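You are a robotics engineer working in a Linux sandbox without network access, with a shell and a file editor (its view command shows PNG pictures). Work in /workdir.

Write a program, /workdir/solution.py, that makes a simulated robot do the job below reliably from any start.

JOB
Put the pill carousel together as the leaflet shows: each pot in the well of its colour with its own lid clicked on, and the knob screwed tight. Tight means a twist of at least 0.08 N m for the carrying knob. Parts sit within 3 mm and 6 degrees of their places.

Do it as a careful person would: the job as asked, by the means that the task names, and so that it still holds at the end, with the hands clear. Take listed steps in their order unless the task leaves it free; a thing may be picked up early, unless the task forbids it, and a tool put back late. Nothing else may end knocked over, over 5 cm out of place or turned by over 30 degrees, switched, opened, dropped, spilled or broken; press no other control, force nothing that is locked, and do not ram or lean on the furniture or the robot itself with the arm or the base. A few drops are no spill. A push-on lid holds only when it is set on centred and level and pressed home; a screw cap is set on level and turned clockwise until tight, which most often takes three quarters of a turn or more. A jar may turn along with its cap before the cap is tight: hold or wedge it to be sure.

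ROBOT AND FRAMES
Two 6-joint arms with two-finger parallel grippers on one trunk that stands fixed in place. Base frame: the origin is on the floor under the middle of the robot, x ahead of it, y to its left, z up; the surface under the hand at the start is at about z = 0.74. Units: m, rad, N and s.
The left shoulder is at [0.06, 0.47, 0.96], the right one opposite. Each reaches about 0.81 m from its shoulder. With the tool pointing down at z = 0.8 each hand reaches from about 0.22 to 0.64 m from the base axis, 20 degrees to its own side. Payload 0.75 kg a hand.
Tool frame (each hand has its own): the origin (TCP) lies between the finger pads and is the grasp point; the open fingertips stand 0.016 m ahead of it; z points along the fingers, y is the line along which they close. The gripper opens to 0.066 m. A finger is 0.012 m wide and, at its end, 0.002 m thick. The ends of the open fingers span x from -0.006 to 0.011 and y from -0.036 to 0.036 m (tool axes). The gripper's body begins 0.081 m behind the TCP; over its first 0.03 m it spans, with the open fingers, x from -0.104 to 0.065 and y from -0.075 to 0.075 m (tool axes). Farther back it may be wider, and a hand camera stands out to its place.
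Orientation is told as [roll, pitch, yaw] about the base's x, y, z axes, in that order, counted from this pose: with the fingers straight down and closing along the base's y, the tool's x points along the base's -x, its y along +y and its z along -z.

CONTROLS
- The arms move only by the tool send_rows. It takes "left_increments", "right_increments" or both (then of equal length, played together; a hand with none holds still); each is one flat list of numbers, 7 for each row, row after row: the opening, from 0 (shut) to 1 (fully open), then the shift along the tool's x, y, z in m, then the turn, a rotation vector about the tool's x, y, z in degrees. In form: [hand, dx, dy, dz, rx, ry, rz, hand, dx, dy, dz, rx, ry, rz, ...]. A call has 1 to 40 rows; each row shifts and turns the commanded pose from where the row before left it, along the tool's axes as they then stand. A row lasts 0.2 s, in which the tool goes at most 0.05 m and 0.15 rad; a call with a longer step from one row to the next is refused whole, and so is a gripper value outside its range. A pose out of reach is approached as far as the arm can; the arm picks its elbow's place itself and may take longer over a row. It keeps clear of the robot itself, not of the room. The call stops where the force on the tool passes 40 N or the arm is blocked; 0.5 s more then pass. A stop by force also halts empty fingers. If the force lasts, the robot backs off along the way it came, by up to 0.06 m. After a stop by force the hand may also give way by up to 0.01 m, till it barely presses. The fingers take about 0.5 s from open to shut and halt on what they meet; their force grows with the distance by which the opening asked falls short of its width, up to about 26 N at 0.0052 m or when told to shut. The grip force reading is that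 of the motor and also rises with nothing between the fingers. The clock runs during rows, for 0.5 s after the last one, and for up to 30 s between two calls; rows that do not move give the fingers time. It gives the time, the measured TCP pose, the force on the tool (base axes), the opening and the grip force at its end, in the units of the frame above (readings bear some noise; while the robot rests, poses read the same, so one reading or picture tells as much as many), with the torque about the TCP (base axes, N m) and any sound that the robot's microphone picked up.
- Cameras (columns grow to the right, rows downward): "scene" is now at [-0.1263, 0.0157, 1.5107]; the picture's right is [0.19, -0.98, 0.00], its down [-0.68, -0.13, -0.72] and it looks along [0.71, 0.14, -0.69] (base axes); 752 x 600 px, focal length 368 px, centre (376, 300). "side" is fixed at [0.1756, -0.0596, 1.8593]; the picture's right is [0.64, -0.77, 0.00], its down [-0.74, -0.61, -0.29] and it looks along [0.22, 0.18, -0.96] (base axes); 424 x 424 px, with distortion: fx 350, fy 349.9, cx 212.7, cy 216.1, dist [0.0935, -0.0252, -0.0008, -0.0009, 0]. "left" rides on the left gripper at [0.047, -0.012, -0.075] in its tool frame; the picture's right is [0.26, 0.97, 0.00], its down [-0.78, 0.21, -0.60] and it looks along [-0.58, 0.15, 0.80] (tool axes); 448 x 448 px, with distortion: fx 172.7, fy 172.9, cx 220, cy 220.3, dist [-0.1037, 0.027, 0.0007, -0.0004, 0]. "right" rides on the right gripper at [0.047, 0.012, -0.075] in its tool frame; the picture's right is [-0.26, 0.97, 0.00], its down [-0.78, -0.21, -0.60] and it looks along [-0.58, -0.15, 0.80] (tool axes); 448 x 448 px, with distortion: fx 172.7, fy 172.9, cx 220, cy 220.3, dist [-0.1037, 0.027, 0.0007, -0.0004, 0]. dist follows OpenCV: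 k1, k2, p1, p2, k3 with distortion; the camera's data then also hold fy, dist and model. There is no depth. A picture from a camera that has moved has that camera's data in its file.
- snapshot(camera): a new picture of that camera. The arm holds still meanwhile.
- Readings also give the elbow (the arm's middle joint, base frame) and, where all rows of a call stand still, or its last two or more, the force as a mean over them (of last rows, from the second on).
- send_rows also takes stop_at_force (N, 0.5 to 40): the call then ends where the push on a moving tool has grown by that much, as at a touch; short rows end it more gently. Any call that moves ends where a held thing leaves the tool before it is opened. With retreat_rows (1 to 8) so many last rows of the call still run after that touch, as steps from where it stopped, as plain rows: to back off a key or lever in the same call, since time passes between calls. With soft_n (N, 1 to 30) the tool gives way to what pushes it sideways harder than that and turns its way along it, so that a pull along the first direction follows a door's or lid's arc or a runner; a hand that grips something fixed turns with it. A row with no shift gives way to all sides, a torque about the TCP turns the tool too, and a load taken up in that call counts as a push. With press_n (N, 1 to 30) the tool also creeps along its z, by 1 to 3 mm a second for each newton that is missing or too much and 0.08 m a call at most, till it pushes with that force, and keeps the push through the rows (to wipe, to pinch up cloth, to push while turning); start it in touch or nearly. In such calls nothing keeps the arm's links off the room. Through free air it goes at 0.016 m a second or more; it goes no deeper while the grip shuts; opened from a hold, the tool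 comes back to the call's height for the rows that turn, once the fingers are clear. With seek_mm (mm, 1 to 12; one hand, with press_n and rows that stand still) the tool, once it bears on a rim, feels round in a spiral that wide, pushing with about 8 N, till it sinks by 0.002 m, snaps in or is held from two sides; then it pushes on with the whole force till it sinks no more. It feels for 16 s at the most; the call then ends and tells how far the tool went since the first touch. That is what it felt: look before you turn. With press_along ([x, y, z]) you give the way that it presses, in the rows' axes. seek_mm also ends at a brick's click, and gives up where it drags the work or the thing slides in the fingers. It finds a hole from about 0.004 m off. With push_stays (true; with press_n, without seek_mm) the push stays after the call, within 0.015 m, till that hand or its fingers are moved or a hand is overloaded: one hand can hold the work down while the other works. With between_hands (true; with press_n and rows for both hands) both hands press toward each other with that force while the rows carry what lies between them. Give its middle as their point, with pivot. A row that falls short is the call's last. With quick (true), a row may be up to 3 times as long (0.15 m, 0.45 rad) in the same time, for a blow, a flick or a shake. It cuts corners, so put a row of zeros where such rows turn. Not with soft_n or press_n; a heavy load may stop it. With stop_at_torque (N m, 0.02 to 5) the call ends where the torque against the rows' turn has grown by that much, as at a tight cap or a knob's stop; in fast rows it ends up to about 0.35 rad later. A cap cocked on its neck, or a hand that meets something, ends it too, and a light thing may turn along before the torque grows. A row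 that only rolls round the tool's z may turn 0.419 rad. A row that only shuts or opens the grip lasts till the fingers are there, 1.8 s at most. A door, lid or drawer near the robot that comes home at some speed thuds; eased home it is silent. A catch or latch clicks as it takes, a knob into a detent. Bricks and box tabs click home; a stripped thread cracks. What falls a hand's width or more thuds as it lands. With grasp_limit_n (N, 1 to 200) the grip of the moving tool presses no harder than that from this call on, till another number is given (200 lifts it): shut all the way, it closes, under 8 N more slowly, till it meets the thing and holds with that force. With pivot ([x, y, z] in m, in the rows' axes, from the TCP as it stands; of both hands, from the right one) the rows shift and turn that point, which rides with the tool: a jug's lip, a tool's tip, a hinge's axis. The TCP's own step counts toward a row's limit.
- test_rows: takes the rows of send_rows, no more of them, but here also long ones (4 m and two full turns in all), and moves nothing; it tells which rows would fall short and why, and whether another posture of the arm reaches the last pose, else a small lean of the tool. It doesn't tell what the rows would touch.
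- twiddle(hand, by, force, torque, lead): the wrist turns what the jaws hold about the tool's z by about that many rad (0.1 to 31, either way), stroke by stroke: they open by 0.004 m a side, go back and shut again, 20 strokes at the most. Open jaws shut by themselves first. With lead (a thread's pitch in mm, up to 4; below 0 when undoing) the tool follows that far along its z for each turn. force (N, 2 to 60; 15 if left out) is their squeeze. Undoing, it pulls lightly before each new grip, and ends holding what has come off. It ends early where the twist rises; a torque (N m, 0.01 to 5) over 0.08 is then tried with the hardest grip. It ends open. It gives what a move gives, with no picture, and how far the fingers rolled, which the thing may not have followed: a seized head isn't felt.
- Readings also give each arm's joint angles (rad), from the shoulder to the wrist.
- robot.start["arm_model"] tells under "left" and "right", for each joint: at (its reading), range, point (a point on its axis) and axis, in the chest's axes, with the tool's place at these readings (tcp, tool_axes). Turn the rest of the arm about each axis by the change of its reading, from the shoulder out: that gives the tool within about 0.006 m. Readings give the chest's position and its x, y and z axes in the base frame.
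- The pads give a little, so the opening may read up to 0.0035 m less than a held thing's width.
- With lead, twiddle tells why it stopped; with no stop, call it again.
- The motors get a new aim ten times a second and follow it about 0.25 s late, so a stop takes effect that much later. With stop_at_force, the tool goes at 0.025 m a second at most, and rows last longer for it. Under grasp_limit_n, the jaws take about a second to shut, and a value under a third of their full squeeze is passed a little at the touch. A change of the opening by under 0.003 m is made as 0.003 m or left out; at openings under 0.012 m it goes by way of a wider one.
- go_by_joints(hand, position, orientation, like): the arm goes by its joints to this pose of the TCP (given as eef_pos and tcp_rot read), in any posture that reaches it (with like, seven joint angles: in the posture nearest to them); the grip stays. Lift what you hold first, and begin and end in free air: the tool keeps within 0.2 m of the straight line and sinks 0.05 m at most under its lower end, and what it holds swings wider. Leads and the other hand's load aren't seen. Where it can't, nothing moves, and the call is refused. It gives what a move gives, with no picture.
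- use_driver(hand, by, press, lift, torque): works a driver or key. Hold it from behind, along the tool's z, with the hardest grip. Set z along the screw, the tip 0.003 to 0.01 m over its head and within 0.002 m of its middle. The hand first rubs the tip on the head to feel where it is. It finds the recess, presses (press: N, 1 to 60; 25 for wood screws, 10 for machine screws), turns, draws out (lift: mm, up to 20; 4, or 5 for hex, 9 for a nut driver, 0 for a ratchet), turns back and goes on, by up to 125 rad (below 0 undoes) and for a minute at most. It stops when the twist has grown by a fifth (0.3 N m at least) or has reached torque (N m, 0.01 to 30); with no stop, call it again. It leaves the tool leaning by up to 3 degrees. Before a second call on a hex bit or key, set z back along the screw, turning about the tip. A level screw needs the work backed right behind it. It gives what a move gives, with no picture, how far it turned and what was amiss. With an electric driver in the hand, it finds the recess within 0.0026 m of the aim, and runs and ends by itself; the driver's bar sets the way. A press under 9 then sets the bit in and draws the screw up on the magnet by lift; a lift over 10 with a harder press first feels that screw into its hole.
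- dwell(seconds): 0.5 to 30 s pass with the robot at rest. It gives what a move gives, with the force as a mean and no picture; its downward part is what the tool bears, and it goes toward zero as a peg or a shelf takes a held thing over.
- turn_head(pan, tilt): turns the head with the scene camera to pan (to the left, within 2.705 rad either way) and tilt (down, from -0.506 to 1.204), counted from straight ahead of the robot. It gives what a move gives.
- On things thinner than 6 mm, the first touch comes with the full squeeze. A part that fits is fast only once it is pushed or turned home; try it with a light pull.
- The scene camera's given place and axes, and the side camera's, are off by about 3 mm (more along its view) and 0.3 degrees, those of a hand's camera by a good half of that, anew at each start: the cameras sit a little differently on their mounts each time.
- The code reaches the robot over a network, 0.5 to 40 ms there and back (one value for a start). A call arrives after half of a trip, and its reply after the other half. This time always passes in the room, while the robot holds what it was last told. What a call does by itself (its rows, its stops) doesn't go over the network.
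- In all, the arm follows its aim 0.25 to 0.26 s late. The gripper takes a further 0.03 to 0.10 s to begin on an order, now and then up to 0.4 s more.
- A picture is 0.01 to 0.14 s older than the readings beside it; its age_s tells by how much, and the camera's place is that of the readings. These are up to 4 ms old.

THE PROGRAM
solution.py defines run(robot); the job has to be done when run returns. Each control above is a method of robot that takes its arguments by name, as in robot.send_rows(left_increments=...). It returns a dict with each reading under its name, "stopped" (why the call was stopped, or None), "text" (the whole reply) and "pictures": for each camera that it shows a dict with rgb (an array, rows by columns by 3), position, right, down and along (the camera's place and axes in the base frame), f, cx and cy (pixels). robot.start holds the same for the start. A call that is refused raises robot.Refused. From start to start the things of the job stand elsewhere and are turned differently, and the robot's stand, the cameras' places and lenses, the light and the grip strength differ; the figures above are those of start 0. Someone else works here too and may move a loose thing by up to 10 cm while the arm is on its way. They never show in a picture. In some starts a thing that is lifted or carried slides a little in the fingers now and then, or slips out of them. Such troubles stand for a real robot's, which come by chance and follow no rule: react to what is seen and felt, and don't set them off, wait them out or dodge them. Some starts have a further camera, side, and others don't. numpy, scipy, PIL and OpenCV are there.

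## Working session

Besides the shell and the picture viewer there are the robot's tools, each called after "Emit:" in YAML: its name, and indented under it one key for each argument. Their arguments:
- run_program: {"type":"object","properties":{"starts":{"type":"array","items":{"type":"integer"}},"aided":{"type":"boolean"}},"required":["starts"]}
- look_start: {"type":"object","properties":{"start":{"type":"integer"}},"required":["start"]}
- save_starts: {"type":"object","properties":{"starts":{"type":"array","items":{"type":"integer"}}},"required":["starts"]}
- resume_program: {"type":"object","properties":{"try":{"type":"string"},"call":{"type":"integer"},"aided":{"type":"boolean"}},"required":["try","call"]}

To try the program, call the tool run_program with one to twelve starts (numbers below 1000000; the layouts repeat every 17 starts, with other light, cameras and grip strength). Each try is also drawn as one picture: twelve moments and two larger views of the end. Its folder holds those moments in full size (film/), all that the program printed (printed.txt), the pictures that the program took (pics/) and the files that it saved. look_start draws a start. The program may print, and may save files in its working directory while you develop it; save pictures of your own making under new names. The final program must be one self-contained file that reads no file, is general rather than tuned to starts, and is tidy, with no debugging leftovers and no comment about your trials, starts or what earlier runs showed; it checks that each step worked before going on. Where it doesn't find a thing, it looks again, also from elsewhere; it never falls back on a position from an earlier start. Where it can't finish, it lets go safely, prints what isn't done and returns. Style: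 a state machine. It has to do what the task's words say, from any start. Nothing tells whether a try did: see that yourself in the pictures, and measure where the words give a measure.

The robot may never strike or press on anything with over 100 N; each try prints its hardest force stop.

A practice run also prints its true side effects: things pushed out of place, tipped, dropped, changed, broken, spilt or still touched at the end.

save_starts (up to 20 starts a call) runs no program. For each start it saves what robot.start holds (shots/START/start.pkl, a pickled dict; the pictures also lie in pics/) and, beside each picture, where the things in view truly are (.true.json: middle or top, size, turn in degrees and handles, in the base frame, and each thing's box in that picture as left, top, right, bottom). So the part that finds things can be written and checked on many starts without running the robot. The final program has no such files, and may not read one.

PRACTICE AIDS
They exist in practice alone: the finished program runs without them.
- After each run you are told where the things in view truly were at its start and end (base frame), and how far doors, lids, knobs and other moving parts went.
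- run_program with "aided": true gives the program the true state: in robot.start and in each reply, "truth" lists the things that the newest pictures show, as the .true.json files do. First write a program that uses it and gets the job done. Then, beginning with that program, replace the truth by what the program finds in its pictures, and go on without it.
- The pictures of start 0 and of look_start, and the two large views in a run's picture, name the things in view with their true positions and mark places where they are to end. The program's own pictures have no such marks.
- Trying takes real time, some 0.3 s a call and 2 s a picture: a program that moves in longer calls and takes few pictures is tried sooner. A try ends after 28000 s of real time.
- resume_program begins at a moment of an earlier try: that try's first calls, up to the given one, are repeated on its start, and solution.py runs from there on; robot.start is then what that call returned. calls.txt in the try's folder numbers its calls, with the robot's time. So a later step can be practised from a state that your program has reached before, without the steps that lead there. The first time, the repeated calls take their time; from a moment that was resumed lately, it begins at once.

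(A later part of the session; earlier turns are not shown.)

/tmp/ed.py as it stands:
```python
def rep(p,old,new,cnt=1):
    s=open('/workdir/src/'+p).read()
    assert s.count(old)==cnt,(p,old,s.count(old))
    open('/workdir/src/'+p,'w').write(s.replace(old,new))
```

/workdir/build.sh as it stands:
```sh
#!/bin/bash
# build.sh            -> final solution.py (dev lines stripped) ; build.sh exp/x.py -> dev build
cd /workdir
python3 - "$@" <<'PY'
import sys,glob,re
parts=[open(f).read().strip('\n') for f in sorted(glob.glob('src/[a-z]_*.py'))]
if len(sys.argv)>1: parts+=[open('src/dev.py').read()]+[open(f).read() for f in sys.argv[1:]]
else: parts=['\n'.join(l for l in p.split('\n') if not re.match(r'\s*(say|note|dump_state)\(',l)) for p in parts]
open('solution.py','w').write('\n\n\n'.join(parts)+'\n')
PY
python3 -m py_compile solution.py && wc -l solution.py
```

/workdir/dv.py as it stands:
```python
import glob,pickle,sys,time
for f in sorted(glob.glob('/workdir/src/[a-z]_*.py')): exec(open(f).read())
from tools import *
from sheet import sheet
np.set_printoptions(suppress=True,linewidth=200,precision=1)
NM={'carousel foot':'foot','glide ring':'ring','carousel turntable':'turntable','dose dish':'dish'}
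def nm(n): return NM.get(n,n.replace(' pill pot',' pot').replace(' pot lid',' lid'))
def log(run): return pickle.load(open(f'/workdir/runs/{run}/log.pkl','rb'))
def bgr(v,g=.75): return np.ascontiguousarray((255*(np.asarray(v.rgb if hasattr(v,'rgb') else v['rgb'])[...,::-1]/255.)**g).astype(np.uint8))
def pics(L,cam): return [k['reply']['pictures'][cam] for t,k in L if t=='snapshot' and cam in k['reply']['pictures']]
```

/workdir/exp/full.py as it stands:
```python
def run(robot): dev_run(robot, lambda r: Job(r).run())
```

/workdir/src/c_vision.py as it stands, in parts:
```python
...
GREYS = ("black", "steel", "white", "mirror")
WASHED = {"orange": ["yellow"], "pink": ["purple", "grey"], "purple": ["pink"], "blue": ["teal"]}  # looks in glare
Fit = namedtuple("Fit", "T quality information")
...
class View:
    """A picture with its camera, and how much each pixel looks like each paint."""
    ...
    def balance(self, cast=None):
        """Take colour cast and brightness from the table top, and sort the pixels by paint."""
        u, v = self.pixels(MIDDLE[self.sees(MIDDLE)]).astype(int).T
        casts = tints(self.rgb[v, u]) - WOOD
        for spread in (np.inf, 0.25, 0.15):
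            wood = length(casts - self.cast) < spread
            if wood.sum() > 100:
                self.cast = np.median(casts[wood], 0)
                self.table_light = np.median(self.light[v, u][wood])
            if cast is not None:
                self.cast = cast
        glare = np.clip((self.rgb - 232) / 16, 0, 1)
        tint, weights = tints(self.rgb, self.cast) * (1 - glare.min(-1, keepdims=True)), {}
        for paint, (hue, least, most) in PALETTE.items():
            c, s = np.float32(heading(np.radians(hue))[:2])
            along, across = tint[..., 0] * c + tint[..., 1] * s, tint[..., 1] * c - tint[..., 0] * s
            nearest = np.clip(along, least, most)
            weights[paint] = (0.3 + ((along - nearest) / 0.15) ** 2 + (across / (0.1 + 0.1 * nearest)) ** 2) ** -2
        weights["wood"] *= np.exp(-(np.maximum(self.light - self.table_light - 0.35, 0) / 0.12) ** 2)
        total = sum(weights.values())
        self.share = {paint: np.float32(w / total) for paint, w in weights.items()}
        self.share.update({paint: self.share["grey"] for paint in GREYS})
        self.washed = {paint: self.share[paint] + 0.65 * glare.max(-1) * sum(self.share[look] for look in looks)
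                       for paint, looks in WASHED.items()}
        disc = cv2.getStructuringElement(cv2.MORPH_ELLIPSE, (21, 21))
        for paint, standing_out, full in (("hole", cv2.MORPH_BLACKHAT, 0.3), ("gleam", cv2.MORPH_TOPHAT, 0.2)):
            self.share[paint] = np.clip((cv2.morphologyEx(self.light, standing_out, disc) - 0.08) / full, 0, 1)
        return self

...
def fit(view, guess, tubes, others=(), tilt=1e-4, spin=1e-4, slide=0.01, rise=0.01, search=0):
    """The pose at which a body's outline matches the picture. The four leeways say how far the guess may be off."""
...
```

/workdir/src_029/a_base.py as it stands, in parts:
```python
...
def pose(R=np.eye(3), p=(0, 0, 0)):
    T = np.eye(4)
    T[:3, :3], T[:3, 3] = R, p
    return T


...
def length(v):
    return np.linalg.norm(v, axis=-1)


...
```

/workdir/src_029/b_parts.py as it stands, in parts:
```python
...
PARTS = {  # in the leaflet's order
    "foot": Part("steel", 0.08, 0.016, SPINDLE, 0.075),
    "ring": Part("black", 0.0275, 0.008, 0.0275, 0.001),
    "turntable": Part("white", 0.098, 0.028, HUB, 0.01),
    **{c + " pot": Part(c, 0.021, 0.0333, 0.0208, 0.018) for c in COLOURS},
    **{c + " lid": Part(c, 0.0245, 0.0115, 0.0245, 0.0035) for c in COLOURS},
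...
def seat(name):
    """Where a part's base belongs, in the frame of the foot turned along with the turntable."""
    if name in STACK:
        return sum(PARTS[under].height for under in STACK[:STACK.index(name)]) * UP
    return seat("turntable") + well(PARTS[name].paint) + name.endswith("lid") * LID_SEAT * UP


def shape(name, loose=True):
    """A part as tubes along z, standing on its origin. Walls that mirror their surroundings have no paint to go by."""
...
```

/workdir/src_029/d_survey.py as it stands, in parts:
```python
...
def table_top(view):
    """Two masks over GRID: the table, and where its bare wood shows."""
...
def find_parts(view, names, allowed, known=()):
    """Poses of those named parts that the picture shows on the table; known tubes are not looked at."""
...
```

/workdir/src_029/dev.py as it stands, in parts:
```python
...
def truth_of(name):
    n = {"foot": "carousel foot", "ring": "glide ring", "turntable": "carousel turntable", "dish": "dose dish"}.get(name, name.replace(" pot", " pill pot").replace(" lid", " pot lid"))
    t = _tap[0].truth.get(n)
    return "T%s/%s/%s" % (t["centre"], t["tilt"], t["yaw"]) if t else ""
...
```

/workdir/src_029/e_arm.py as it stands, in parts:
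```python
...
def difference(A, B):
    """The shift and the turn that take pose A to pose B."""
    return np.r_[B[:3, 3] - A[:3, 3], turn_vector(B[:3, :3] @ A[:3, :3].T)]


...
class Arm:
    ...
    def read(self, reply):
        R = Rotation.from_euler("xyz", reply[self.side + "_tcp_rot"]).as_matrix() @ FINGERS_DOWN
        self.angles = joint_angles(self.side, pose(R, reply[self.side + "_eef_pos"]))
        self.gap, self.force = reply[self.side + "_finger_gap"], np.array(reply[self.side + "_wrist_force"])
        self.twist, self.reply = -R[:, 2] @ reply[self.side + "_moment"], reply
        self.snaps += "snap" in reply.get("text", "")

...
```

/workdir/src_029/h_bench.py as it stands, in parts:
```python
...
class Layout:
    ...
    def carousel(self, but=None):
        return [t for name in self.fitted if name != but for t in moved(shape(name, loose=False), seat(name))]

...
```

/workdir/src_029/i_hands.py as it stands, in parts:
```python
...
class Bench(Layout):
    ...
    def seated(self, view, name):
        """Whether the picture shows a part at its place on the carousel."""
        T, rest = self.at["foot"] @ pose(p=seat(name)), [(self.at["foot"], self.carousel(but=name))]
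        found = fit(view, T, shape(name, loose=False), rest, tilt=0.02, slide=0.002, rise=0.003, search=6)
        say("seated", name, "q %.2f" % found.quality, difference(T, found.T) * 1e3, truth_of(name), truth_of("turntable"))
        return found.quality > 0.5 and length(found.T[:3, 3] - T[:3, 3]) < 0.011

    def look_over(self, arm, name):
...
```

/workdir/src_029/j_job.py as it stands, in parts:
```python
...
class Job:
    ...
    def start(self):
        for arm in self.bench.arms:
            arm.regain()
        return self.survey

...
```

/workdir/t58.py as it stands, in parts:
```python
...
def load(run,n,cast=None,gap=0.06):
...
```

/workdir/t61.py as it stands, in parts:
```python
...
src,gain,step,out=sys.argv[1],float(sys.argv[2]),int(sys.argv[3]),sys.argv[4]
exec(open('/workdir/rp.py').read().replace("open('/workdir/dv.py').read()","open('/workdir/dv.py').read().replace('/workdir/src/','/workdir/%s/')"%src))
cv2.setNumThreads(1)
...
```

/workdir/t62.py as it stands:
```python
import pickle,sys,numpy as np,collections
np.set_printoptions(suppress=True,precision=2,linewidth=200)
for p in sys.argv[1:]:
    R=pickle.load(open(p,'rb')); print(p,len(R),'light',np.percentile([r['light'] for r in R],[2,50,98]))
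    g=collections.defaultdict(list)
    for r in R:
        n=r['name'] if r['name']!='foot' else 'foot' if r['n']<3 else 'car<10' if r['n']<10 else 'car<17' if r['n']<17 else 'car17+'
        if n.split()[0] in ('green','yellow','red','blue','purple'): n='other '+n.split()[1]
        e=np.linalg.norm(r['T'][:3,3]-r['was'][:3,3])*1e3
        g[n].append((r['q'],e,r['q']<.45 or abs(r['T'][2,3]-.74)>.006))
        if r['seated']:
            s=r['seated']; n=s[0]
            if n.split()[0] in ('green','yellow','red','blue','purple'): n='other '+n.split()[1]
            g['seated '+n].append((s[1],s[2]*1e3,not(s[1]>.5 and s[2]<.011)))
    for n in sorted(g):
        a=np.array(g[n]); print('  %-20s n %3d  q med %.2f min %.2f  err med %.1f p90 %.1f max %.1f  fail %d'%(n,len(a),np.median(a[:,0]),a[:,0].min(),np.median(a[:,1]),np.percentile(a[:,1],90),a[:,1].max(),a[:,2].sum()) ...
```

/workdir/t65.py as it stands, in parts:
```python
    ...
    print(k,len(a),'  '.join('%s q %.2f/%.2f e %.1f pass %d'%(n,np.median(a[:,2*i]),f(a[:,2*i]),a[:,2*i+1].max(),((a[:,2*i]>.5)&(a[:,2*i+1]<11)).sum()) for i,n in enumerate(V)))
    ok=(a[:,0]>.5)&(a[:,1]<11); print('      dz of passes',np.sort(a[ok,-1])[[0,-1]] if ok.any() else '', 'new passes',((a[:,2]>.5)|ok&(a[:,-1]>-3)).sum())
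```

```bash
cd /workdir && PYTHONPATH=. python3 - <<'E'
from ed import rep
rep('c_vision.py','''WASHED = {"orange": ["yellow"], "pink": ["purple", "grey"], "purple": ["pink"], "blue": ["teal"]}  # looks in glare''',
'''# In glare: the channel that a paint fills first, and the paints that it may then look like.
WASHED = {"orange": (0, ["yellow"]), "pink": (0, ["purple", "grey"]), "purple": (2, ["pink"]), "blue": (2, ["teal"])}''')
rep('c_vision.py','''0.65 * glare.max(-1) * sum(self.share[look] for look in looks)
                       for paint, looks in WASHED.items()}''','''0.65 * glare[..., channel] * sum(self.share[look] for look in looks)
                       for paint, (channel, looks) in WASHED.items()}''')
rep('i_hands.py','''        """Whether the picture shows a part at its place on the carousel."""
        T, rest = self.at["foot"] @ pose(p=seat(name)), [(self.at["foot"], self.carousel(but=name))]
        found = fit(view, T, shape(name, loose=False), rest, tilt=0.02, slide=0.002, rise=0.003, search=6)
        say("seated", name, "q %.2f" % found.quality, difference(T, found.T) * 1e3, truth_of(name), truth_of("turntable"))
        return found.quality > 0.5 and length(found.T[:3, 3] - T[:3, 3]) < 0.011
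''','''        """Whether the picture shows a part at its place on the carousel, or perched just above it."""
        T, rest = self.at["foot"] @ pose(p=seat(name)), [(self.at["foot"], self.carousel(but=name))]
        home = fit(view, T, shape(name, loose=False), rest, tilt=0.003, slide=0.0005, rise=0.0003)
        perched = fit(view, T, shape(name, loose=False), rest, tilt=0.02, slide=0.002, rise=0.003, search=6)
        off = perched.T[:3, 3] - T[:3, 3]
        say("seated", name, "q %.2f" % perched.quality, difference(T, perched.T) * 1e3, "home %.2f" % home.quality, truth_of(name), truth_of("turntable"))
        return home.quality > 0.5 or perched.quality > 0.5 and length(off) < 0.011 and off[2] > -0.002
''')
E
sed -i 's/a\[:,-1\]>-3/a[:,-1]>-2/' t65.py
python3 t65.py 1 > /tmp/o1 & python3 t65.py 1.45 > /tmp/o2; wait; paste - - < /tmp/o1 | grep -E "pink|other"; echo; paste - - < /tmp/o2| grep -E "pink|other"; python3 t58.py; python3 t61.py src 1 1 /tmp/new1.pkl & python3 t61.py src 1.45 1 /tmp/new145.pkl; wait; python3 t62.py /tmp/new1.pkl /tmp/new145.pkl | grep -v seated
```

```text
(False, 'other lid') 65 now q 0.41/0.64 e 15.4 pass 9  stiff q 0.19/0.46 e 3.7 pass 0	      dz of passes [-6.9 -3.4] new passes 0
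(False, 'other pot') 52 now q 0.00/1.00 e 16.1 pass 0  stiff q 0.00/0.38 e 0.7 pass 0	      dz of passes  new passes 0
(False, 'pink lid') 13 now q 0.57/0.67 e 13.1 pass 6  stiff q 0.32/0.46 e 3.6 pass 0	      dz of passes [-10.   -8.5] new passes 0
(False, 'pink pot') 13 now q 0.00/0.34 e 8.3 pass 0  stiff q 0.09/0.33 e 0.5 pass 0	      dz of passes  new passes 0
(True, 'other lid') 65 now q 0.98/0.88 e 2.3 pass 65  stiff q 0.98/0.88 e 1.0 pass 65	      dz of passes [-1.   0.8] new passes 65
(True, 'other pot') 65 now q 0.94/0.67 e 4.5 pass 65  stiff q 0.93/0.60 e 1.3 pass 65	      dz of passes [-1.   3.6] new passes 65
(True, 'pink lid') 13 now q 0.95/0.89 e 2.5 pass 13  stiff q 0.93/0.87 e 1.0 pass 13	      dz of passes [-0.4  1.4] new passes 13
(True, 'pink pot') 13 now q 0.85/0.70 e 12.2 pass 12  stiff q 0.92/0.80 e 1.0 pass 13	      dz of passes [0.1 3.7] new passes 13

(False, 'other lid') 65 now q 0.41/0.68 e 14.7 pass 9  stiff q 0.19/0.43 e 3.3 pass 0	      dz of passes [-10.2  -3.9] new passes 0
(False, 'other pot') 52 now q 0.00/1.00 e 16.9 pass 0  stiff q 0.00/0.44 e 0.7 pass 0	      dz of passes  new passes 0
(False, 'pink lid') 13 now q 0.59/0.71 e 14.8 pass 7  stiff q 0.25/0.35 e 2.9 pass 0	      dz of passes [-10.6  -7.8] new passes 0
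(False, 'pink pot') 13 now q 0.30/0.56 e 10.4 pass 2  stiff q 0.22/0.40 e 2.7 pass 0	      dz of passes [-6.8 -4.6] new passes 0
(True, 'other lid') 65 now q 0.96/0.81 e 2.5 pass 65  stiff q 0.95/0.80 e 1.0 pass 65	      dz of passes [-1.2  1. ] new passes 65
(True, 'other pot') 65 now q 0.91/0.65 e 4.3 pass 65  stiff q 0.89/0.58 e 1.3 pass 65	      dz of passes [-1.2  3.4] new passes 65
(True, 'pink lid') 13 now q 0.91/0.68 e 5.4 pass 13  stiff q 0.91/0.73 e 1.1 pass 13	      dz of passes [-0.1  3.4] new passes 13
(True, 'pink pot') 13 now q 0.73/0.48 e 9.5 pass 12  stiff q 0.79/0.64 e 1.1 pass 13	      dz of passes [-0.2  6.6] new passes 13
[ 0.2 -0.1]
272_left q 1.00 [646.5 192.6 742.3] 97
280_left q 1.00 [646.2 192.4 742.5] 94
288_left q 1.00 [646.4 192.4 742.4] 96
296_left q 1.00 [646.7 192.4 742.6] 94
304_left q 1.00 [646.5 192.3 742.5] 94
547_left q 0.64 [409.8 123.9 740.4] 310
552_left q 0.67 [409.9 123.7 740.6] 301
558_left q 0.77 [410.  123.7 741.6] 426
558_left dish q 0.95 [408.7 124.7 835.2] 41
560_left q 0.75 [410.  124.  741.7] 398
560_left dish q 0.91 [408.6 125.1 835.6] 40
/tmp/new1.pkl 896 light [4.29 4.57 4.91]
  car17+               n 119  q med 0.77 min 0.68  err med 0.0 p90 0.0 max 0.1  fail 0
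  car<10               n 227  q med 0.85 min 0.64  err med 0.0 p90 0.0 max 0.1  fail 0
  car<17               n 200  q med 0.81 min 0.66  err med 0.0 p90 0.0 max 0.1  fail 0
  dish                 n  14  q med 0.98 min 0.86  err med 0.0 p90 0.0 max 0.0  fail 0
  foot                 n  60  q med 1.00 min 0.89  err med 0.0 p90 0.0 max 0.0  fail 0
  knob                 n  18  q med 0.95 min 0.00  err med 0.0 p90 0.0 max 0.0  fail 1
  long column          n  16  q med 0.98 min 0.91  err med 0.0 p90 0.0 max 0.0  fail 0
  orange lid           n  15  q med 0.98 min 0.07  err med 0.0 p90 0.0 max 0.0  fail 1
  orange pot           n  15  q med 1.00 min 0.00  err med 0.0 p90 0.0 max 0.0  fail 1
  other lid            n  65  q med 0.97 min 0.84  err med 0.0 p90 0.0 max 0.0  fail 0
  other pot            n  71  q med 1.00 min 0.84  err med 0.0 p90 0.0 max 0.0  fail 0
  pink lid             n  14  q med 0.99 min 0.94  err med 0.0 p90 0.0 max 0.0  fail 0
  pink pot             n  14  q med 1.00 min 0.94  err med 0.0 p90 0.0 max 0.0  fail 0
  ring                 n  21  q med 0.97 min 0.00  err med 0.0 p90 0.0 max 0.0  fail 1
  short column         n  13  q med 0.96 min 0.86  err med 0.0 p90 0.0 max 0.0  fail 0
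  turntable            n  14  q med 0.90 min 0.81  err med 0.0 p90 0.0 max 0.0  fail 0
/tmp/new145.pkl 896 light [4.57 4.9  5.31]
  car17+               n 119  q med 0.76 min 0.64  err med 0.4 p90 0.7 max 1.1  fail 0
  car<10               n 227  q med 0.83 min 0.54  err med 0.1 p90 0.4 max 0.9  fail 0
  car<17               n 200  q med 0.81 min 0.65  err med 0.2 p90 0.6 max 1.0  fail 0
  dish                 n  14  q med 0.90 min 0.80  err med 0.5 p90 0.9 max 1.2  fail 0
  foot                 n  60  q med 1.00 min 0.90  err med 0.0 p90 0.1 max 0.2  fail 0
  knob                 n  18  q med 0.95 min 0.00  err med 0.1 p90 0.5 max 0.9  fail 1
  long column          n  16  q med 0.98 min 0.90  err med 0.0 p90 0.0 max 0.1  fail 0
  orange lid           n  15  q med 0.98 min 0.05  err med 0.3 p90 0.8 max 17.3  fail 1
  orange pot           n  15  q med 1.00 min 0.00  err med 0.4 p90 0.7 max 1.4  fail 1
  other lid            n  65  q med 0.97 min 0.81  err med 0.2 p90 0.8 max 1.1  fail 0
  other pot            n  71  q med 1.00 min 0.83  err med 0.2 p90 0.9 max 2.2  fail 0
  pink lid             n  14  q med 1.00 min 0.95  err med 0.3 p90 0.7 max 0.8  fail 0
  pink pot             n  14  q med 1.00 min 0.90  err med 0.4 p90 0.8 max 1.1  fail 0
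  ring                 n  21  q med 0.97 min 0.00  err med 0.0 p90 0.1 max 0.3  fail 1
  short column         n  13  q med 0.96 min 0.85  err med 0.0 p90 0.1 max 0.1  fail 0
  turntable            n  14  q med 0.84 min 0.76  err med 0.1 p90 0.1 max 0.3  fail 0
```

```bash
cd /workdir && cat > t66.py <<'E'
# head survey on the saved starts, old against new source
import sys,json
src=sys.argv[1]
exec(open('/workdir/dv.py').read().replace('/workdir/src/','/workdir/%s/'%src))
out={}
for d in sorted(glob.glob('shots/*/start.pkl')):
    st=pickle.load(open(d,'rb')); v=View(st['pictures']['scene']).balance()
    try: table,bare=table_top(v); out[d]={n:T[:3,3] for n,T in find_parts(v,list(PARTS),table).items()}
    except Setback as e: out[d]={}
pickle.dump(out,open('/tmp/head_%s.pkl'%src,'wb'))
E
python3 t66.py src & python3 t66.py src_029; wait; python3 - <<'E'
import pickle,numpy as np
a,b=[pickle.load(open('/tmp/head_%s.pkl'%s,'rb')) for s in ('src_029','src')]
n=0
for d in a:
    for k in a[d].keys()|b[d].keys():
        n+=1
        if k not in a[d] or k not in b[d] or np.linalg.norm(a[d][k]-b[d][k])>.002: print(d,k,a[d].get(k),b[d].get(k))
print(len(a),n)
E
./build.sh exp/full.py
```

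```text
83 1715
1850 solution.py
```

Emit:
run_program:
  starts: [765005,510016,2016,2033,935007,2022,2006,2009,2042,340010,340004,4]
  aided: true

```text
start 765005: the program ran to its end; ended at 1002 s after 593 calls; force stops 0; side effects: none; picture: runs/032_start765005/film.png
truly, at the start (base frame, m): carousel foot middle [0.483, 0.183, 0.806], turned -97.0 degrees; glide ring middle [0.35, 0.296, 0.744], turned -87.0 degrees; carousel turntable middle [0.556, 0.421, 0.754], turned -64.0 degrees; red pill pot middle [0.699, -0.105, 0.757], turned 23.0 degrees; orange pill pot middle [0.523, 0.034, 0.757], turned -94.0 degrees; yellow pill pot middle [0.598, -0.163, 0.757], turned -60.0 degrees; green pill pot middle [0.495, -0.236, 0.757], turned -13.0 degrees; blue pill pot middle [0.681, -0.245, 0.757], turned -64.0 degrees; purple pill pot middle [0.523, -0.044, 0.757], turned 94.0 degrees; pink pill pot middle [0.646, 0.184, 0.757], turned 75.0 degrees; long column middle [0.352, 0.071, 0.76], turned -94.0 degrees; dose dish middle [0.352, 0.376, 0.747], turned -5.0 degrees; short column middle [0.285, 0.369, 0.746], turned -9.0 degrees; red pot lid middle [0.34, -0.152, 0.746], turned -94.0 degrees; orange pot lid middle [0.589, -0.064, 0.746], turned 9.0 degrees; yellow pot lid middle [0.453, -0.152, 0.746], turned -33.0 degrees
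truly, at the end (base frame, m): carousel foot middle [0.404, 0.123, 0.805], turned -110.0 degrees; glide ring middle [0.404, 0.123, 0.76], turned -97.0 degrees; carousel turntable middle [0.404, 0.123, 0.778], turned -169.0 degrees; red pill pot middle [0.392, 0.188, 0.786], turned -31.0 degrees; orange pill pot middle [0.447, 0.173, 0.786], turned -179.0 degrees; yellow pill pot middle [0.47, 0.121, 0.786], turned 91.0 degrees; green pill pot middle [0.445, 0.07, 0.786], turned 88.0 degrees; blue pill pot middle [0.387, 0.059, 0.786], turned -9.0 degrees; purple pill pot middle [0.343, 0.096, 0.786], turned 75.0 degrees; pink pill pot middle [0.346, 0.154, 0.786], turned 91.0 degrees; long column middle [0.404, 0.123, 0.812], turned -80.0 degrees; dose dish middle [0.405, 0.123, 0.839], turned -34.0 degrees; short column middle [0.404, 0.124, 0.852], turned -32.0 degrees; red pot lid middle [0.392, 0.188, 0.801], turned 107.0 degrees; orange pot lid middle [0.447, 0.173, 0.801], turned -156.0 degrees; yellow pot lid middle [0.47, 0.121, 0.801], turned 115.0 degrees
Setback: the left arm: stopped in row 4 (left hand): the held thing left the tool; the commanded pose is now the measured one
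The carousel is put together: every lid clicked, and the knob took 0.33 N m.

start 510016: the program ran to its end; ended at 878 s after 517 calls; force stops 0; side effects: none; picture: runs/032_start510016/film.png
truly, at the start (base frame, m): carousel foot middle [0.426, 0.014, 0.806], turned -90.0 degrees; glide ring middle [0.295, 0.162, 0.744], turned -67.0 degrees; carousel turntable middle [0.485, 0.37, 0.754], turned 2.0 degrees; red pill pot middle [0.582, 0.057, 0.757], turned 4.0 degrees; orange pill pot middle [0.716, -0.276, 0.757], turned 30.0 degrees; yellow pill pot middle [0.426, -0.365, 0.757], turned 176.0 degrees; green pill pot middle [0.454, -0.247, 0.757], turned 11.0 degrees; blue pill pot middle [0.557, -0.185, 0.757], turned 150.0 degrees; purple pill pot middle [0.333, -0.333, 0.757], turned -30.0 degrees; pink pill pot middle [0.489, -0.447, 0.757], turned 144.0 degrees; long column middle [0.49, 0.134, 0.76], turned -175.0 degrees; dose dish middle [0.331, 0.496, 0.747], turned 103.0 degrees; short column middle [0.421, 0.145, 0.746], turned 152.0 degrees; red pot lid middle [0.4, -0.494, 0.746], turned -104.0 degrees; orange pot lid middle [0.353, -0.153, 0.746], turned 111.0 degrees; yellow pot lid middle [0.465, -0.151, 0.746], turned 123.0 degrees
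truly, at the end (base frame, m): carousel foot middle [0.394, 0.037, 0.805], turned -92.0 degrees; glide ring middle [0.394, 0.038, 0.76], turned -96.0 degrees; carousel turntable middle [0.393, 0.037, 0.778], turned -123.0 degrees; red pill pot middle [0.338, 0.073, 0.786], turned 28.0 degrees; orange pill pot middle [0.387, 0.103, 0.786], turned -81.0 degrees; yellow pill pot middle [0.441, 0.084, 0.786], turned 23.0 degrees; green pill pot middle [0.459, 0.029, 0.786], turned 155.0 degrees; blue pill pot middle [0.427, -0.02, 0.786], turned -138.0 degrees; purple pill pot middle [0.369, -0.025, 0.786], turned 4.0 degrees; pink pill pot middle [0.33, 0.016, 0.786], turned 162.0 degrees; long column middle [0.393, 0.037, 0.812], turned -160.0 degrees; dose dish middle [0.393, 0.037, 0.839], turned 51.0 degrees; short column middle [0.393, 0.037, 0.852], turned -175.0 degrees; red pot lid middle [0.338, 0.073, 0.801], turned -168.0 degrees; orange pot lid middle [0.387, 0.103, 0.801], turned -58.0 degrees; yellow pot lid middle [0.441, 0.084, 0.801], turned -42.0 degrees
The carousel is put together: every lid clicked, and the knob took 0.34 N m.

start 2016: the program ran to its end; ended at 1151 s after 653 calls; force stops 0; side effects: none; picture: runs/032_start2016/film.png
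truly, at the start (base frame, m): carousel foot middle [0.477, 0.137, 0.806], turned 178.0 degrees; glide ring middle [0.294, 0.105, 0.744], turned 11.0 degrees; carousel turntable middle [0.436, 0.376, 0.754], turned -4.0 degrees; red pill pot middle [0.507, -0.01, 0.757], turned 90.0 degrees; orange pill pot middle [0.46, -0.347, 0.757], turned 42.0 degrees; yellow pill pot middle [0.361, -0.268, 0.757], turned 168.0 degrees; green pill pot middle [0.355, -0.343, 0.757], turned -95.0 degrees; blue pill pot middle [0.554, -0.107, 0.757], turned -179.0 degrees; purple pill pot middle [0.62, -0.346, 0.757], turned -115.0 degrees; pink pill pot middle [0.443, -0.155, 0.757], turned -122.0 degrees; long column middle [0.292, 0.231, 0.76], turned 4.0 degrees; dose dish middle [0.28, 0.371, 0.747], turned -108.0 degrees; short column middle [0.365, 0.143, 0.746], turned 1.0 degrees; red pot lid middle [0.249, -0.431, 0.746], turned -111.0 degrees; orange pot lid middle [0.561, -0.253, 0.746], turned -137.0 degrees; yellow pot lid middle [0.256, -0.067, 0.746], turned -56.0 degrees
truly, at the end (base frame, m): carousel foot middle [0.446, 0.117, 0.805], turned 148.0 degrees; glide ring middle [0.447, 0.117, 0.76], turned -29.0 degrees; carousel turntable middle [0.446, 0.117, 0.778], turned 172.0 degrees; red pill pot middle [0.455, 0.183, 0.786], turned -81.0 degrees; yellow pill pot middle [0.508, 0.094, 0.786], turned -98.0 degrees; green pill pot middle [0.467, 0.054, 0.786], turned -38.0 degrees; blue pill pot middle [0.41, 0.061, 0.786], turned -153.0 degrees; purple pill pot middle [0.38, 0.111, 0.786], turned -120.0 degrees; pink pill pot middle [0.401, 0.165, 0.786], turned 136.0 degrees; long column middle [0.446, 0.117, 0.812], turned -14.0 degrees; dose dish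 middle [0.446, 0.117, 0.839], turned -147.0 degrees; red pot lid middle [0.455, 0.183, 0.801], turned 87.0 degrees; orange pot lid middle [0.503, 0.151, 0.801], turned 22.0 degrees; yellow pot lid middle [0.508, 0.094, 0.801], turned -11.0 degrees; green pot lid middle [0.467, 0.054, 0.801], turned -108.0 degrees; blue pot lid middle [0.41, 0.061, 0.801], turned -128.0 degrees
Setback: the foot has moved
The carousel is put together: every lid clicked, and the knob took 0.25 N m.

start 2033: the program ran to its end; ended at 908 s after 551 calls; force stops 0; side effects: none; picture: runs/032_start2033/film.png
truly, at the start (base frame, m): carousel foot middle [0.477, 0.137, 0.806], turned 178.0 degrees; glide ring middle [0.294, 0.105, 0.744], turned 11.0 degrees; carousel turntable middle [0.436, 0.376, 0.754], turned -4.0 degrees; red pill pot middle [0.507, -0.01, 0.757], turned 90.0 degrees; orange pill pot middle [0.46, -0.347, 0.757], turned 42.0 degrees; yellow pill pot middle [0.361, -0.268, 0.757], turned 168.0 degrees; green pill pot middle [0.355, -0.343, 0.757], turned -95.0 degrees; blue pill pot middle [0.554, -0.107, 0.757], turned -179.0 degrees; purple pill pot middle [0.62, -0.346, 0.757], turned -115.0 degrees; pink pill pot middle [0.443, -0.155, 0.757], turned -122.0 degrees; long column middle [0.292, 0.231, 0.76], turned 4.0 degrees; dose dish middle [0.28, 0.371, 0.747], turned -108.0 degrees; short column middle [0.365, 0.143, 0.746], turned 1.0 degrees; red pot lid middle [0.249, -0.431, 0.746], turned -111.0 degrees; orange pot lid middle [0.561, -0.253, 0.746], turned -137.0 degrees; yellow pot lid middle [0.256, -0.067, 0.746], turned -56.0 degrees
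truly, at the end (base frame, m): carousel foot middle [0.422, 0.099, 0.805], turned 167.0 degrees; glide ring middle [0.422, 0.099, 0.76], turned 9.0 degrees; carousel turntable middle [0.422, 0.099, 0.778], turned -172.0 degrees; red pill pot middle [0.413, 0.165, 0.786], turned 56.0 degrees; orange pill pot middle [0.467, 0.147, 0.786], turned -99.0 degrees; yellow pill pot middle [0.488, 0.093, 0.786], turned -48.0 degrees; green pill pot middle [0.459, 0.044, 0.786], turned -11.0 degrees; blue pill pot middle [0.401, 0.035, 0.786], turned -141.0 degrees; purple pill pot middle [0.36, 0.076, 0.786], turned -106.0 degrees; pink pill pot middle [0.365, 0.133, 0.786], turned 170.0 degrees; long column middle [0.421, 0.099, 0.812], turned 1.0 degrees; dose dish middle [0.421, 0.099, 0.839], turned -133.0 degrees; short column middle [0.422, 0.099, 0.852], turned -61.0 degrees; red pot lid middle [0.413, 0.165, 0.801], turned 97.0 degrees; orange pot lid middle [0.467, 0.147, 0.801], turned 65.0 degrees; yellow pot lid middle [0.488, 0.093, 0.801], turned 3.0 degrees
The carousel is put together: every lid clicked, and the knob took 0.32 N m.

start 935007: the program ran to its end; ended at 871 s after 526 calls; force stops 0; side effects: none; picture: runs/032_start935007/film.png
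truly, at the start (base frame, m): carousel foot middle [0.44, 0.035, 0.806], turned -179.0 degrees; glide ring middle [0.471, 0.205, 0.744], turned -146.0 degrees; carousel turntable middle [0.432, 0.373, 0.754], turned -1.0 degrees; red pill pot middle [0.597, -0.011, 0.757], turned -84.0 degrees; orange pill pot middle [0.471, -0.104, 0.757], turned -57.0 degrees; yellow pill pot middle [0.393, -0.492, 0.757], turned 3.0 degrees; green pill pot middle [0.398, -0.231, 0.757], turned 101.0 degrees; blue pill pot middle [0.42, -0.397, 0.757], turned -175.0 degrees; purple pill pot middle [0.415, -0.328, 0.757], turned -92.0 degrees; pink pill pot middle [0.569, -0.085, 0.757], turned -54.0 degrees; long column middle [0.302, -0.071, 0.76], turned 148.0 degrees; dose dish middle [0.576, 0.163, 0.747], turned 62.0 degrees; short column middle [0.295, 0.345, 0.746], turned -162.0 degrees; red pot lid middle [0.262, -0.297, 0.746], turned 180.0 degrees; orange pot lid middle [0.386, -0.114, 0.746], turned -100.0 degrees; yellow pot lid middle [0.26, 0.162, 0.746], turned 12.0 degrees
truly, at the end (base frame, m): carousel foot middle [0.438, 0.04, 0.805], turned -180.0 degrees; glide ring middle [0.438, 0.041, 0.76], turned -156.0 degrees; carousel turntable middle [0.438, 0.041, 0.778], turned -174.0 degrees; red pill pot middle [0.43, 0.106, 0.786], turned 153.0 degrees; orange pill pot middle [0.485, 0.087, 0.786], turned 112.0 degrees; green pill pot middle [0.473, -0.015, 0.786], turned -162.0 degrees; blue pill pot middle [0.416, -0.022, 0.786], turned -114.0 degrees; purple pill pot middle [0.375, 0.019, 0.786], turned -129.0 degrees; pink pill pot middle [0.382, 0.076, 0.786], turned -139.0 degrees; long column middle [0.437, 0.04, 0.812], turned 166.0 degrees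; dose dish middle [0.438, 0.041, 0.839], turned 43.0 degrees; short column middle [0.437, 0.041, 0.852], turned 163.0 degrees; red pot lid middle [0.43, 0.106, 0.801], turned -2.0 degrees; orange pot lid middle [0.485, 0.087, 0.801], turned 61.0 degrees; yellow pot lid middle [0.504, 0.033, 0.801], turned -45.0 degrees; green pot lid middle [0.473, -0.015, 0.801], turned -32.0 degrees
Setback: the ring is not where it was
The carousel is put together: every lid clicked, and the knob took 0.28 N m.

start 2022: the program ran to its end; ended at 942 s after 545 calls; force stops 0; side effects: none; picture: runs/032_start2022/film.png
truly, at the start (base frame, m): carousel foot middle [0.426, 0.014, 0.806], turned -90.0 degrees; glide ring middle [0.295, 0.162, 0.744], turned -67.0 degrees; carousel turntable middle [0.485, 0.37, 0.754], turned 2.0 degrees; red pill pot middle [0.582, 0.057, 0.757], turned 4.0 degrees; orange pill pot middle [0.716, -0.276, 0.757], turned 30.0 degrees; yellow pill pot middle [0.426, -0.365, 0.757], turned 176.0 degrees; green pill pot middle [0.454, -0.247, 0.757], turned 11.0 degrees; blue pill pot middle [0.557, -0.185, 0.757], turned 150.0 degrees; purple pill pot middle [0.333, -0.333, 0.757], turned -30.0 degrees; pink pill pot middle [0.489, -0.447, 0.757], turned 144.0 degrees; long column middle [0.49, 0.134, 0.76], turned -175.0 degrees; dose dish middle [0.331, 0.496, 0.747], turned 103.0 degrees; short column middle [0.421, 0.145, 0.746], turned 152.0 degrees; red pot lid middle [0.4, -0.494, 0.746], turned -104.0 degrees; orange pot lid middle [0.353, -0.153, 0.746], turned 111.0 degrees; yellow pot lid middle [0.465, -0.151, 0.746], turned 123.0 degrees
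truly, at the end (base frame, m): carousel foot middle [0.388, 0.041, 0.805], turned -95.0 degrees; glide ring middle [0.388, 0.042, 0.76], turned -128.0 degrees; carousel turntable middle [0.388, 0.041, 0.778], turned -174.0 degrees; red pill pot middle [0.38, 0.107, 0.786], turned -30.0 degrees; orange pill pot middle [0.434, 0.088, 0.786], turned -127.0 degrees; yellow pill pot middle [0.453, 0.034, 0.786], turned -26.0 degrees; green pill pot middle [0.423, -0.015, 0.786], turned 94.0 degrees; blue pill pot middle [0.365, -0.021, 0.786], turned 166.0 degrees; purple pill pot middle [0.325, 0.02, 0.786], turned -27.0 degrees; pink pill pot middle [0.331, 0.077, 0.786], turned 107.0 degrees; long column middle [0.387, 0.041, 0.812], turned -152.0 degrees; dose dish middle [0.388, 0.041, 0.839], turned 46.0 degrees; short column middle [0.388, 0.041, 0.852], turned -170.0 degrees; red pot lid middle [0.38, 0.107, 0.801], turned 149.0 degrees; orange pot lid middle [0.434, 0.088, 0.801], turned -104.0 degrees; yellow pot lid middle [0.453, 0.034, 0.801], turned -85.0 degrees
The carousel is put together: every lid clicked, and the knob took 0.47 N m.

start 2006: the program ran to its end; ended at 1068 s after 619 calls; force stops 0; side effects: none; picture: runs/032_start2006/film.png
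truly, at the start (base frame, m): carousel foot middle [0.572, 0.168, 0.806], turned -93.0 degrees; glide ring middle [0.313, 0.178, 0.744], turned -175.0 degrees; carousel turntable middle [0.529, 0.464, 0.754], turned 25.0 degrees; red pill pot middle [0.611, 0.034, 0.757], turned -143.0 degrees; orange pill pot middle [0.636, -0.197, 0.757], turned 158.0 degrees; yellow pill pot middle [0.548, -0.336, 0.757], turned 40.0 degrees; green pill pot middle [0.467, -0.173, 0.757], turned 159.0 degrees; blue pill pot middle [0.55, -0.103, 0.757], turned -104.0 degrees; purple pill pot middle [0.504, -0.268, 0.757], turned 89.0 degrees; pink pill pot middle [0.388, -0.155, 0.757], turned -149.0 degrees; long column middle [0.419, 0.118, 0.76], turned -154.0 degrees; dose dish middle [0.301, 0.355, 0.747], turned 174.0 degrees; short column middle [0.362, 0.442, 0.746], turned -116.0 degrees; red pot lid middle [0.296, -0.177, 0.746], turned -99.0 degrees; orange pot lid middle [0.431, 0.206, 0.746], turned 116.0 degrees; yellow pot lid middle [0.471, -0.073, 0.746], turned -162.0 degrees
truly, at the end (base frame, m): carousel foot middle [0.41, 0.112, 0.805], turned -111.0 degrees; glide ring middle [0.411, 0.112, 0.76], turned -175.0 degrees; carousel turntable middle [0.41, 0.112, 0.778], turned -173.0 degrees; red pill pot middle [0.402, 0.178, 0.786], turned 125.0 degrees; orange pill pot middle [0.456, 0.159, 0.786], turned 8.0 degrees; yellow pill pot middle [0.476, 0.106, 0.786], turned -167.0 degrees; green pill pot middle [0.446, 0.056, 0.786], turned -98.0 degrees; blue pill pot middle [0.389, 0.049, 0.786], turned -66.0 degrees; purple pill pot middle [0.348, 0.089, 0.786], turned 85.0 degrees; pink pill pot middle [0.354, 0.147, 0.786], turned 138.0 degrees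; long column middle [0.41, 0.112, 0.812], turned -157.0 degrees; dose dish middle [0.41, 0.112, 0.839], turned 151.0 degrees; red pot lid middle [0.402, 0.178, 0.801], turned 94.0 degrees; orange pot lid middle [0.456, 0.159, 0.801], turned -9.0 degrees; yellow pot lid middle [0.476, 0.106, 0.801], turned -28.0 degrees; green pot lid middle [0.446, 0.056, 0.801], turned 59.0 degrees
Setback: the orange pot is not where it was
The carousel is put together: every lid clicked, and the knob took 0.32 N m.

start 2009: the program ran to its end; ended at 947 s after 575 calls; force stops 0; side effects: none; picture: runs/032_start2009/film.png
truly, at the start (base frame, m): carousel foot middle [0.491, -0.096, 0.806], turned -91.0 degrees; glide ring middle [0.36, 0.035, 0.744], turned 176.0 degrees; carousel turntable middle [0.543, 0.2, 0.754], turned 113.0 degrees; red pill pot middle [0.631, -0.09, 0.757], turned -173.0 degrees; orange pill pot middle [0.443, -0.361, 0.757], turned 173.0 degrees; yellow pill pot middle [0.402, -0.29, 0.757], turned -83.0 degrees; green pill pot middle [0.523, -0.403, 0.757], turned 100.0 degrees; blue pill pot middle [0.521, -0.22, 0.757], turned 17.0 degrees; purple pill pot middle [0.599, -0.228, 0.757], turned -98.0 degrees; pink pill pot middle [0.482, -0.541, 0.757], turned -94.0 degrees; long column middle [0.362, -0.093, 0.76], turned -67.0 degrees; dose dish middle [0.368, 0.123, 0.747], turned -90.0 degrees; short column middle [0.279, 0.34, 0.746], turned 12.0 degrees; red pot lid middle [0.371, -0.544, 0.746], turned -172.0 degrees; orange pot lid middle [0.404, -0.438, 0.746], turned -172.0 degrees; yellow pot lid middle [0.289, -0.188, 0.746], turned 104.0 degrees
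truly, at the end (base frame, m): carousel foot middle [0.381, 0.041, 0.805], turned -86.0 degrees; glide ring middle [0.381, 0.042, 0.76], turned 157.0 degrees; carousel turntable middle [0.381, 0.042, 0.778], turned 179.0 degrees; red pill pot middle [0.382, 0.108, 0.786], turned 63.0 degrees; orange pill pot middle [0.434, 0.081, 0.786], turned 14.0 degrees; yellow pill pot middle [0.446, 0.025, 0.786], turned 57.0 degrees; green pill pot middle [0.409, -0.019, 0.786], turned -150.0 degrees; blue pill pot middle [0.351, -0.018, 0.786], turned 52.0 degrees; purple pill pot middle [0.316, 0.029, 0.786], turned -112.0 degrees; pink pill pot middle [0.33, 0.084, 0.786], turned -124.0 degrees; long column middle [0.381, 0.041, 0.812], turned -70.0 degrees; dose dish middle [0.381, 0.041, 0.839], turned -107.0 degrees; short column middle [0.381, 0.042, 0.852], turned -20.0 degrees; red pot lid middle [0.382, 0.108, 0.801], turned 138.0 degrees; orange pot lid middle [0.434, 0.081, 0.801], turned 11.0 degrees; yellow pot lid middle [0.446, 0.025, 0.801], turned -175.0 degrees
Setback: the ring is not where it was
The carousel is put together: every lid clicked, and the knob took 0.47 N m.

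start 2042: the program ran to its end; ended at 920 s after 529 calls; force stops 0; side effects: none; picture: runs/032_start2042/film.png
truly, at the start (base frame, m): carousel foot middle [0.512, -0.037, 0.806], turned 180.0 degrees; glide ring middle [0.42, 0.099, 0.744], turned 5.0 degrees; carousel turntable middle [0.532, 0.261, 0.754], turned -91.0 degrees; red pill pot middle [0.491, -0.222, 0.757], turned -14.0 degrees; orange pill pot middle [0.664, -0.186, 0.757], turned 102.0 degrees; yellow pill pot middle [0.661, -0.397, 0.757], turned -132.0 degrees; green pill pot middle [0.455, -0.512, 0.757], turned -145.0 degrees; blue pill pot middle [0.611, -0.464, 0.757], turned 88.0 degrees; purple pill pot middle [0.357, -0.431, 0.757], turned 145.0 degrees; pink pill pot middle [0.56, -0.165, 0.757], turned 17.0 degrees; long column middle [0.548, 0.081, 0.76], turned 151.0 degrees; dose dish middle [0.343, 0.239, 0.747], turned -108.0 degrees; short column middle [0.467, 0.415, 0.746], turned 80.0 degrees; red pot lid middle [0.31, -0.251, 0.746], turned -67.0 degrees; orange pot lid middle [0.644, -0.285, 0.746], turned 27.0 degrees; yellow pot lid middle [0.381, -0.097, 0.746], turned 5.0 degrees
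truly, at the end (base frame, m): carousel foot middle [0.416, 0.055, 0.805], turned -170.0 degrees; glide ring middle [0.416, 0.055, 0.76], turned -36.0 degrees; carousel turntable middle [0.416, 0.055, 0.778], turned -172.0 degrees; red pill pot middle [0.407, 0.12, 0.786], turned -122.0 degrees; orange pill pot middle [0.462, 0.103, 0.786], turned 144.0 degrees; yellow pill pot middle [0.483, 0.049, 0.786], turned 33.0 degrees; green pill pot middle [0.454, 0.0, 0.786], turned -14.0 degrees; blue pill pot middle [0.396, -0.008, 0.786], turned 159.0 degrees; purple pill pot middle [0.354, 0.031, 0.786], turned 147.0 degrees; pink pill pot middle [0.359, 0.089, 0.786], turned -46.0 degrees; long column middle [0.416, 0.054, 0.812], turned -178.0 degrees; dose dish middle [0.416, 0.055, 0.839], turned -119.0 degrees; short column middle [0.416, 0.055, 0.852], turned 37.0 degrees; red pot lid middle [0.407, 0.12, 0.801], turned 145.0 degrees; orange pot lid middle [0.462, 0.103, 0.801], turned -106.0 degrees; yellow pot lid middle [0.483, 0.049, 0.801], turned 107.0 degrees
Setback: the yellow pot is not where it was
The carousel is put together: every lid clicked, and the knob took 0.31 N m.

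start 340010: the program ran to its end; ended at 1107 s after 675 calls; force stops 0; side effects: none; picture: runs/032_start340010/film.png
truly, at the start (base frame, m): carousel foot middle [0.477, 0.137, 0.806], turned 178.0 degrees; glide ring middle [0.294, 0.105, 0.744], turned 11.0 degrees; carousel turntable middle [0.436, 0.376, 0.754], turned -4.0 degrees; red pill pot middle [0.507, -0.01, 0.757], turned 90.0 degrees; orange pill pot middle [0.46, -0.347, 0.757], turned 42.0 degrees; yellow pill pot middle [0.361, -0.268, 0.757], turned 168.0 degrees; green pill pot middle [0.355, -0.343, 0.757], turned -95.0 degrees; blue pill pot middle [0.554, -0.107, 0.757], turned -179.0 degrees; purple pill pot middle [0.62, -0.346, 0.757], turned -115.0 degrees; pink pill pot middle [0.443, -0.155, 0.757], turned -122.0 degrees; long column middle [0.292, 0.231, 0.76], turned 4.0 degrees; dose dish middle [0.28, 0.371, 0.747], turned -108.0 degrees; short column middle [0.365, 0.143, 0.746], turned 1.0 degrees; red pot lid middle [0.249, -0.431, 0.746], turned -111.0 degrees; orange pot lid middle [0.561, -0.253, 0.746], turned -137.0 degrees; yellow pot lid middle [0.256, -0.067, 0.746], turned -56.0 degrees
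truly, at the end (base frame, m): carousel foot middle [0.463, 0.117, 0.805], turned 167.0 degrees; glide ring middle [0.463, 0.117, 0.76], turned 19.0 degrees; carousel turntable middle [0.463, 0.117, 0.778], turned -174.0 degrees; red pill pot middle [0.456, 0.183, 0.786], turned -74.0 degrees; orange pill pot middle [0.51, 0.164, 0.786], turned -79.0 degrees; yellow pill pot middle [0.529, 0.11, 0.786], turned -14.0 degrees; green pill pot middle [0.499, 0.061, 0.786], turned -29.0 degrees; blue pill pot middle [0.441, 0.055, 0.786], turned -145.0 degrees; purple pill pot middle [0.4, 0.096, 0.786], turned -108.0 degrees; pink pill pot middle [0.407, 0.153, 0.786], turned 150.0 degrees; long column middle [0.463, 0.117, 0.812], turned 1.0 degrees; dose dish middle [0.463, 0.117, 0.839], turned -133.0 degrees; short column middle [0.462, 0.117, 0.852], turned -26.0 degrees; red pot lid middle [0.456, 0.183, 0.801], turned 104.0 degrees; orange pot lid middle [0.51, 0.164, 0.801], turned 68.0 degrees; yellow pot lid middle [0.529, 0.11, 0.801], turned 4.0 degrees
The carousel is put together: every lid clicked, and the knob took 0.31 N m.

start 340004: the program ran to its end; ended at 809 s after 494 calls; force stops 0; side effects: none; picture: runs/032_start340004/film.png
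truly, at the start (base frame, m): carousel foot middle [0.436, 0.04, 0.806], turned -97.0 degrees; glide ring middle [0.575, -0.016, 0.744], turned -162.0 degrees; carousel turntable middle [0.494, 0.267, 0.754], turned -177.0 degrees; red pill pot middle [0.492, -0.22, 0.757], turned -5.0 degrees; orange pill pot middle [0.443, -0.13, 0.757], turned 34.0 degrees; yellow pill pot middle [0.651, -0.251, 0.757], turned -89.0 degrees; green pill pot middle [0.365, -0.524, 0.757], turned 67.0 degrees; blue pill pot middle [0.541, -0.344, 0.757], turned -102.0 degrees; purple pill pot middle [0.373, -0.228, 0.757], turned -93.0 degrees; pink pill pot middle [0.543, -0.101, 0.757], turned 86.0 degrees; long column middle [0.231, 0.078, 0.76], turned -40.0 degrees; dose dish middle [0.259, 0.195, 0.747], turned -21.0 degrees; short column middle [0.322, 0.303, 0.746], turned 108.0 degrees; red pot lid middle [0.268, -0.362, 0.746], turned 33.0 degrees; orange pot lid middle [0.363, -0.152, 0.746], turned 80.0 degrees; yellow pot lid middle [0.423, -0.317, 0.746], turned -166.0 degrees
truly, at the end (base frame, m): carousel foot middle [0.433, 0.046, 0.805], turned -96.0 degrees; glide ring middle [0.433, 0.046, 0.76], turned 169.0 degrees; carousel turntable middle [0.433, 0.046, 0.778], turned -173.0 degrees; red pill pot middle [0.425, 0.111, 0.786], turned -116.0 degrees; orange pill pot middle [0.479, 0.092, 0.786], turned -141.0 degrees; yellow pill pot middle [0.498, 0.038, 0.786], turned 67.0 degrees; green pill pot middle [0.468, -0.01, 0.786], turned -161.0 degrees; blue pill pot middle [0.411, -0.017, 0.786], turned -47.0 degrees; purple pill pot middle [0.37, 0.024, 0.786], turned -110.0 degrees; pink pill pot middle [0.376, 0.082, 0.786], turned 19.0 degrees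; long column middle [0.432, 0.046, 0.812], turned 48.0 degrees; dose dish middle [0.432, 0.046, 0.839], turned -32.0 degrees; short column middle [0.432, 0.046, 0.852], turned 94.0 degrees; red pot lid middle [0.425, 0.111, 0.801], turned -146.0 degrees; orange pot lid middle [0.479, 0.092, 0.801], turned -127.0 degrees; yellow pot lid middle [0.498, 0.038, 0.801], turned 19.0 degrees
The carousel is put together: every lid clicked, and the knob took 0.59 N m.

start 4: the program ran to its end; ended at 839 s after 530 calls; force stops 0; side effects: none; picture: runs/032_start4/film.png
truly, at the start (base frame, m): carousel foot middle [0.436, 0.04, 0.806], turned -97.0 degrees; glide ring middle [0.575, -0.016, 0.744], turned -162.0 degrees; carousel turntable middle [0.494, 0.267, 0.754], turned -177.0 degrees; red pill pot middle [0.492, -0.22, 0.757], turned -5.0 degrees; orange pill pot middle [0.443, -0.13, 0.757], turned 34.0 degrees; yellow pill pot middle [0.651, -0.251, 0.757], turned -89.0 degrees; green pill pot middle [0.365, -0.524, 0.757], turned 67.0 degrees; blue pill pot middle [0.541, -0.344, 0.757], turned -102.0 degrees; purple pill pot middle [0.373, -0.228, 0.757], turned -93.0 degrees; pink pill pot middle [0.543, -0.101, 0.757], turned 86.0 degrees; long column middle [0.231, 0.078, 0.76], turned -40.0 degrees; dose dish middle [0.259, 0.195, 0.747], turned -21.0 degrees; short column middle [0.322, 0.303, 0.746], turned 108.0 degrees; red pot lid middle [0.268, -0.362, 0.746], turned 33.0 degrees; orange pot lid middle [0.363, -0.152, 0.746], turned 80.0 degrees; yellow pot lid middle [0.423, -0.317, 0.746], turned -166.0 degrees
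truly, at the end (base frame, m): carousel foot middle [0.453, 0.083, 0.805], turned -92.0 degrees; glide ring middle [0.454, 0.083, 0.76], turned -174.0 degrees; carousel turntable middle [0.453, 0.083, 0.778], turned -169.0 degrees; red pill pot middle [0.44, 0.148, 0.786], turned -107.0 degrees; orange pill pot middle [0.496, 0.133, 0.786], turned -137.0 degrees; yellow pill pot middle [0.519, 0.081, 0.786], turned 69.0 degrees; green pill pot middle [0.493, 0.03, 0.786], turned -160.0 degrees; blue pill pot middle [0.437, 0.019, 0.786], turned -40.0 degrees; purple pill pot middle [0.392, 0.056, 0.786], turned -125.0 degrees; pink pill pot middle [0.394, 0.114, 0.786], turned 15.0 degrees; long column middle [0.453, 0.082, 0.812], turned 55.0 degrees; dose dish middle [0.453, 0.083, 0.839], turned -24.0 degrees; short column middle [0.453, 0.083, 0.852], turned 102.0 degrees; red pot lid middle [0.44, 0.148, 0.801], turned -140.0 degrees; orange pot lid middle [0.496, 0.133, 0.801], turned -131.0 degrees; yellow pot lid middle [0.519, 0.081, 0.801], turned 26.0 degrees
Setback: the long column has moved
The carousel is put together: every lid clicked, and the knob took 0.34 N m.
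```

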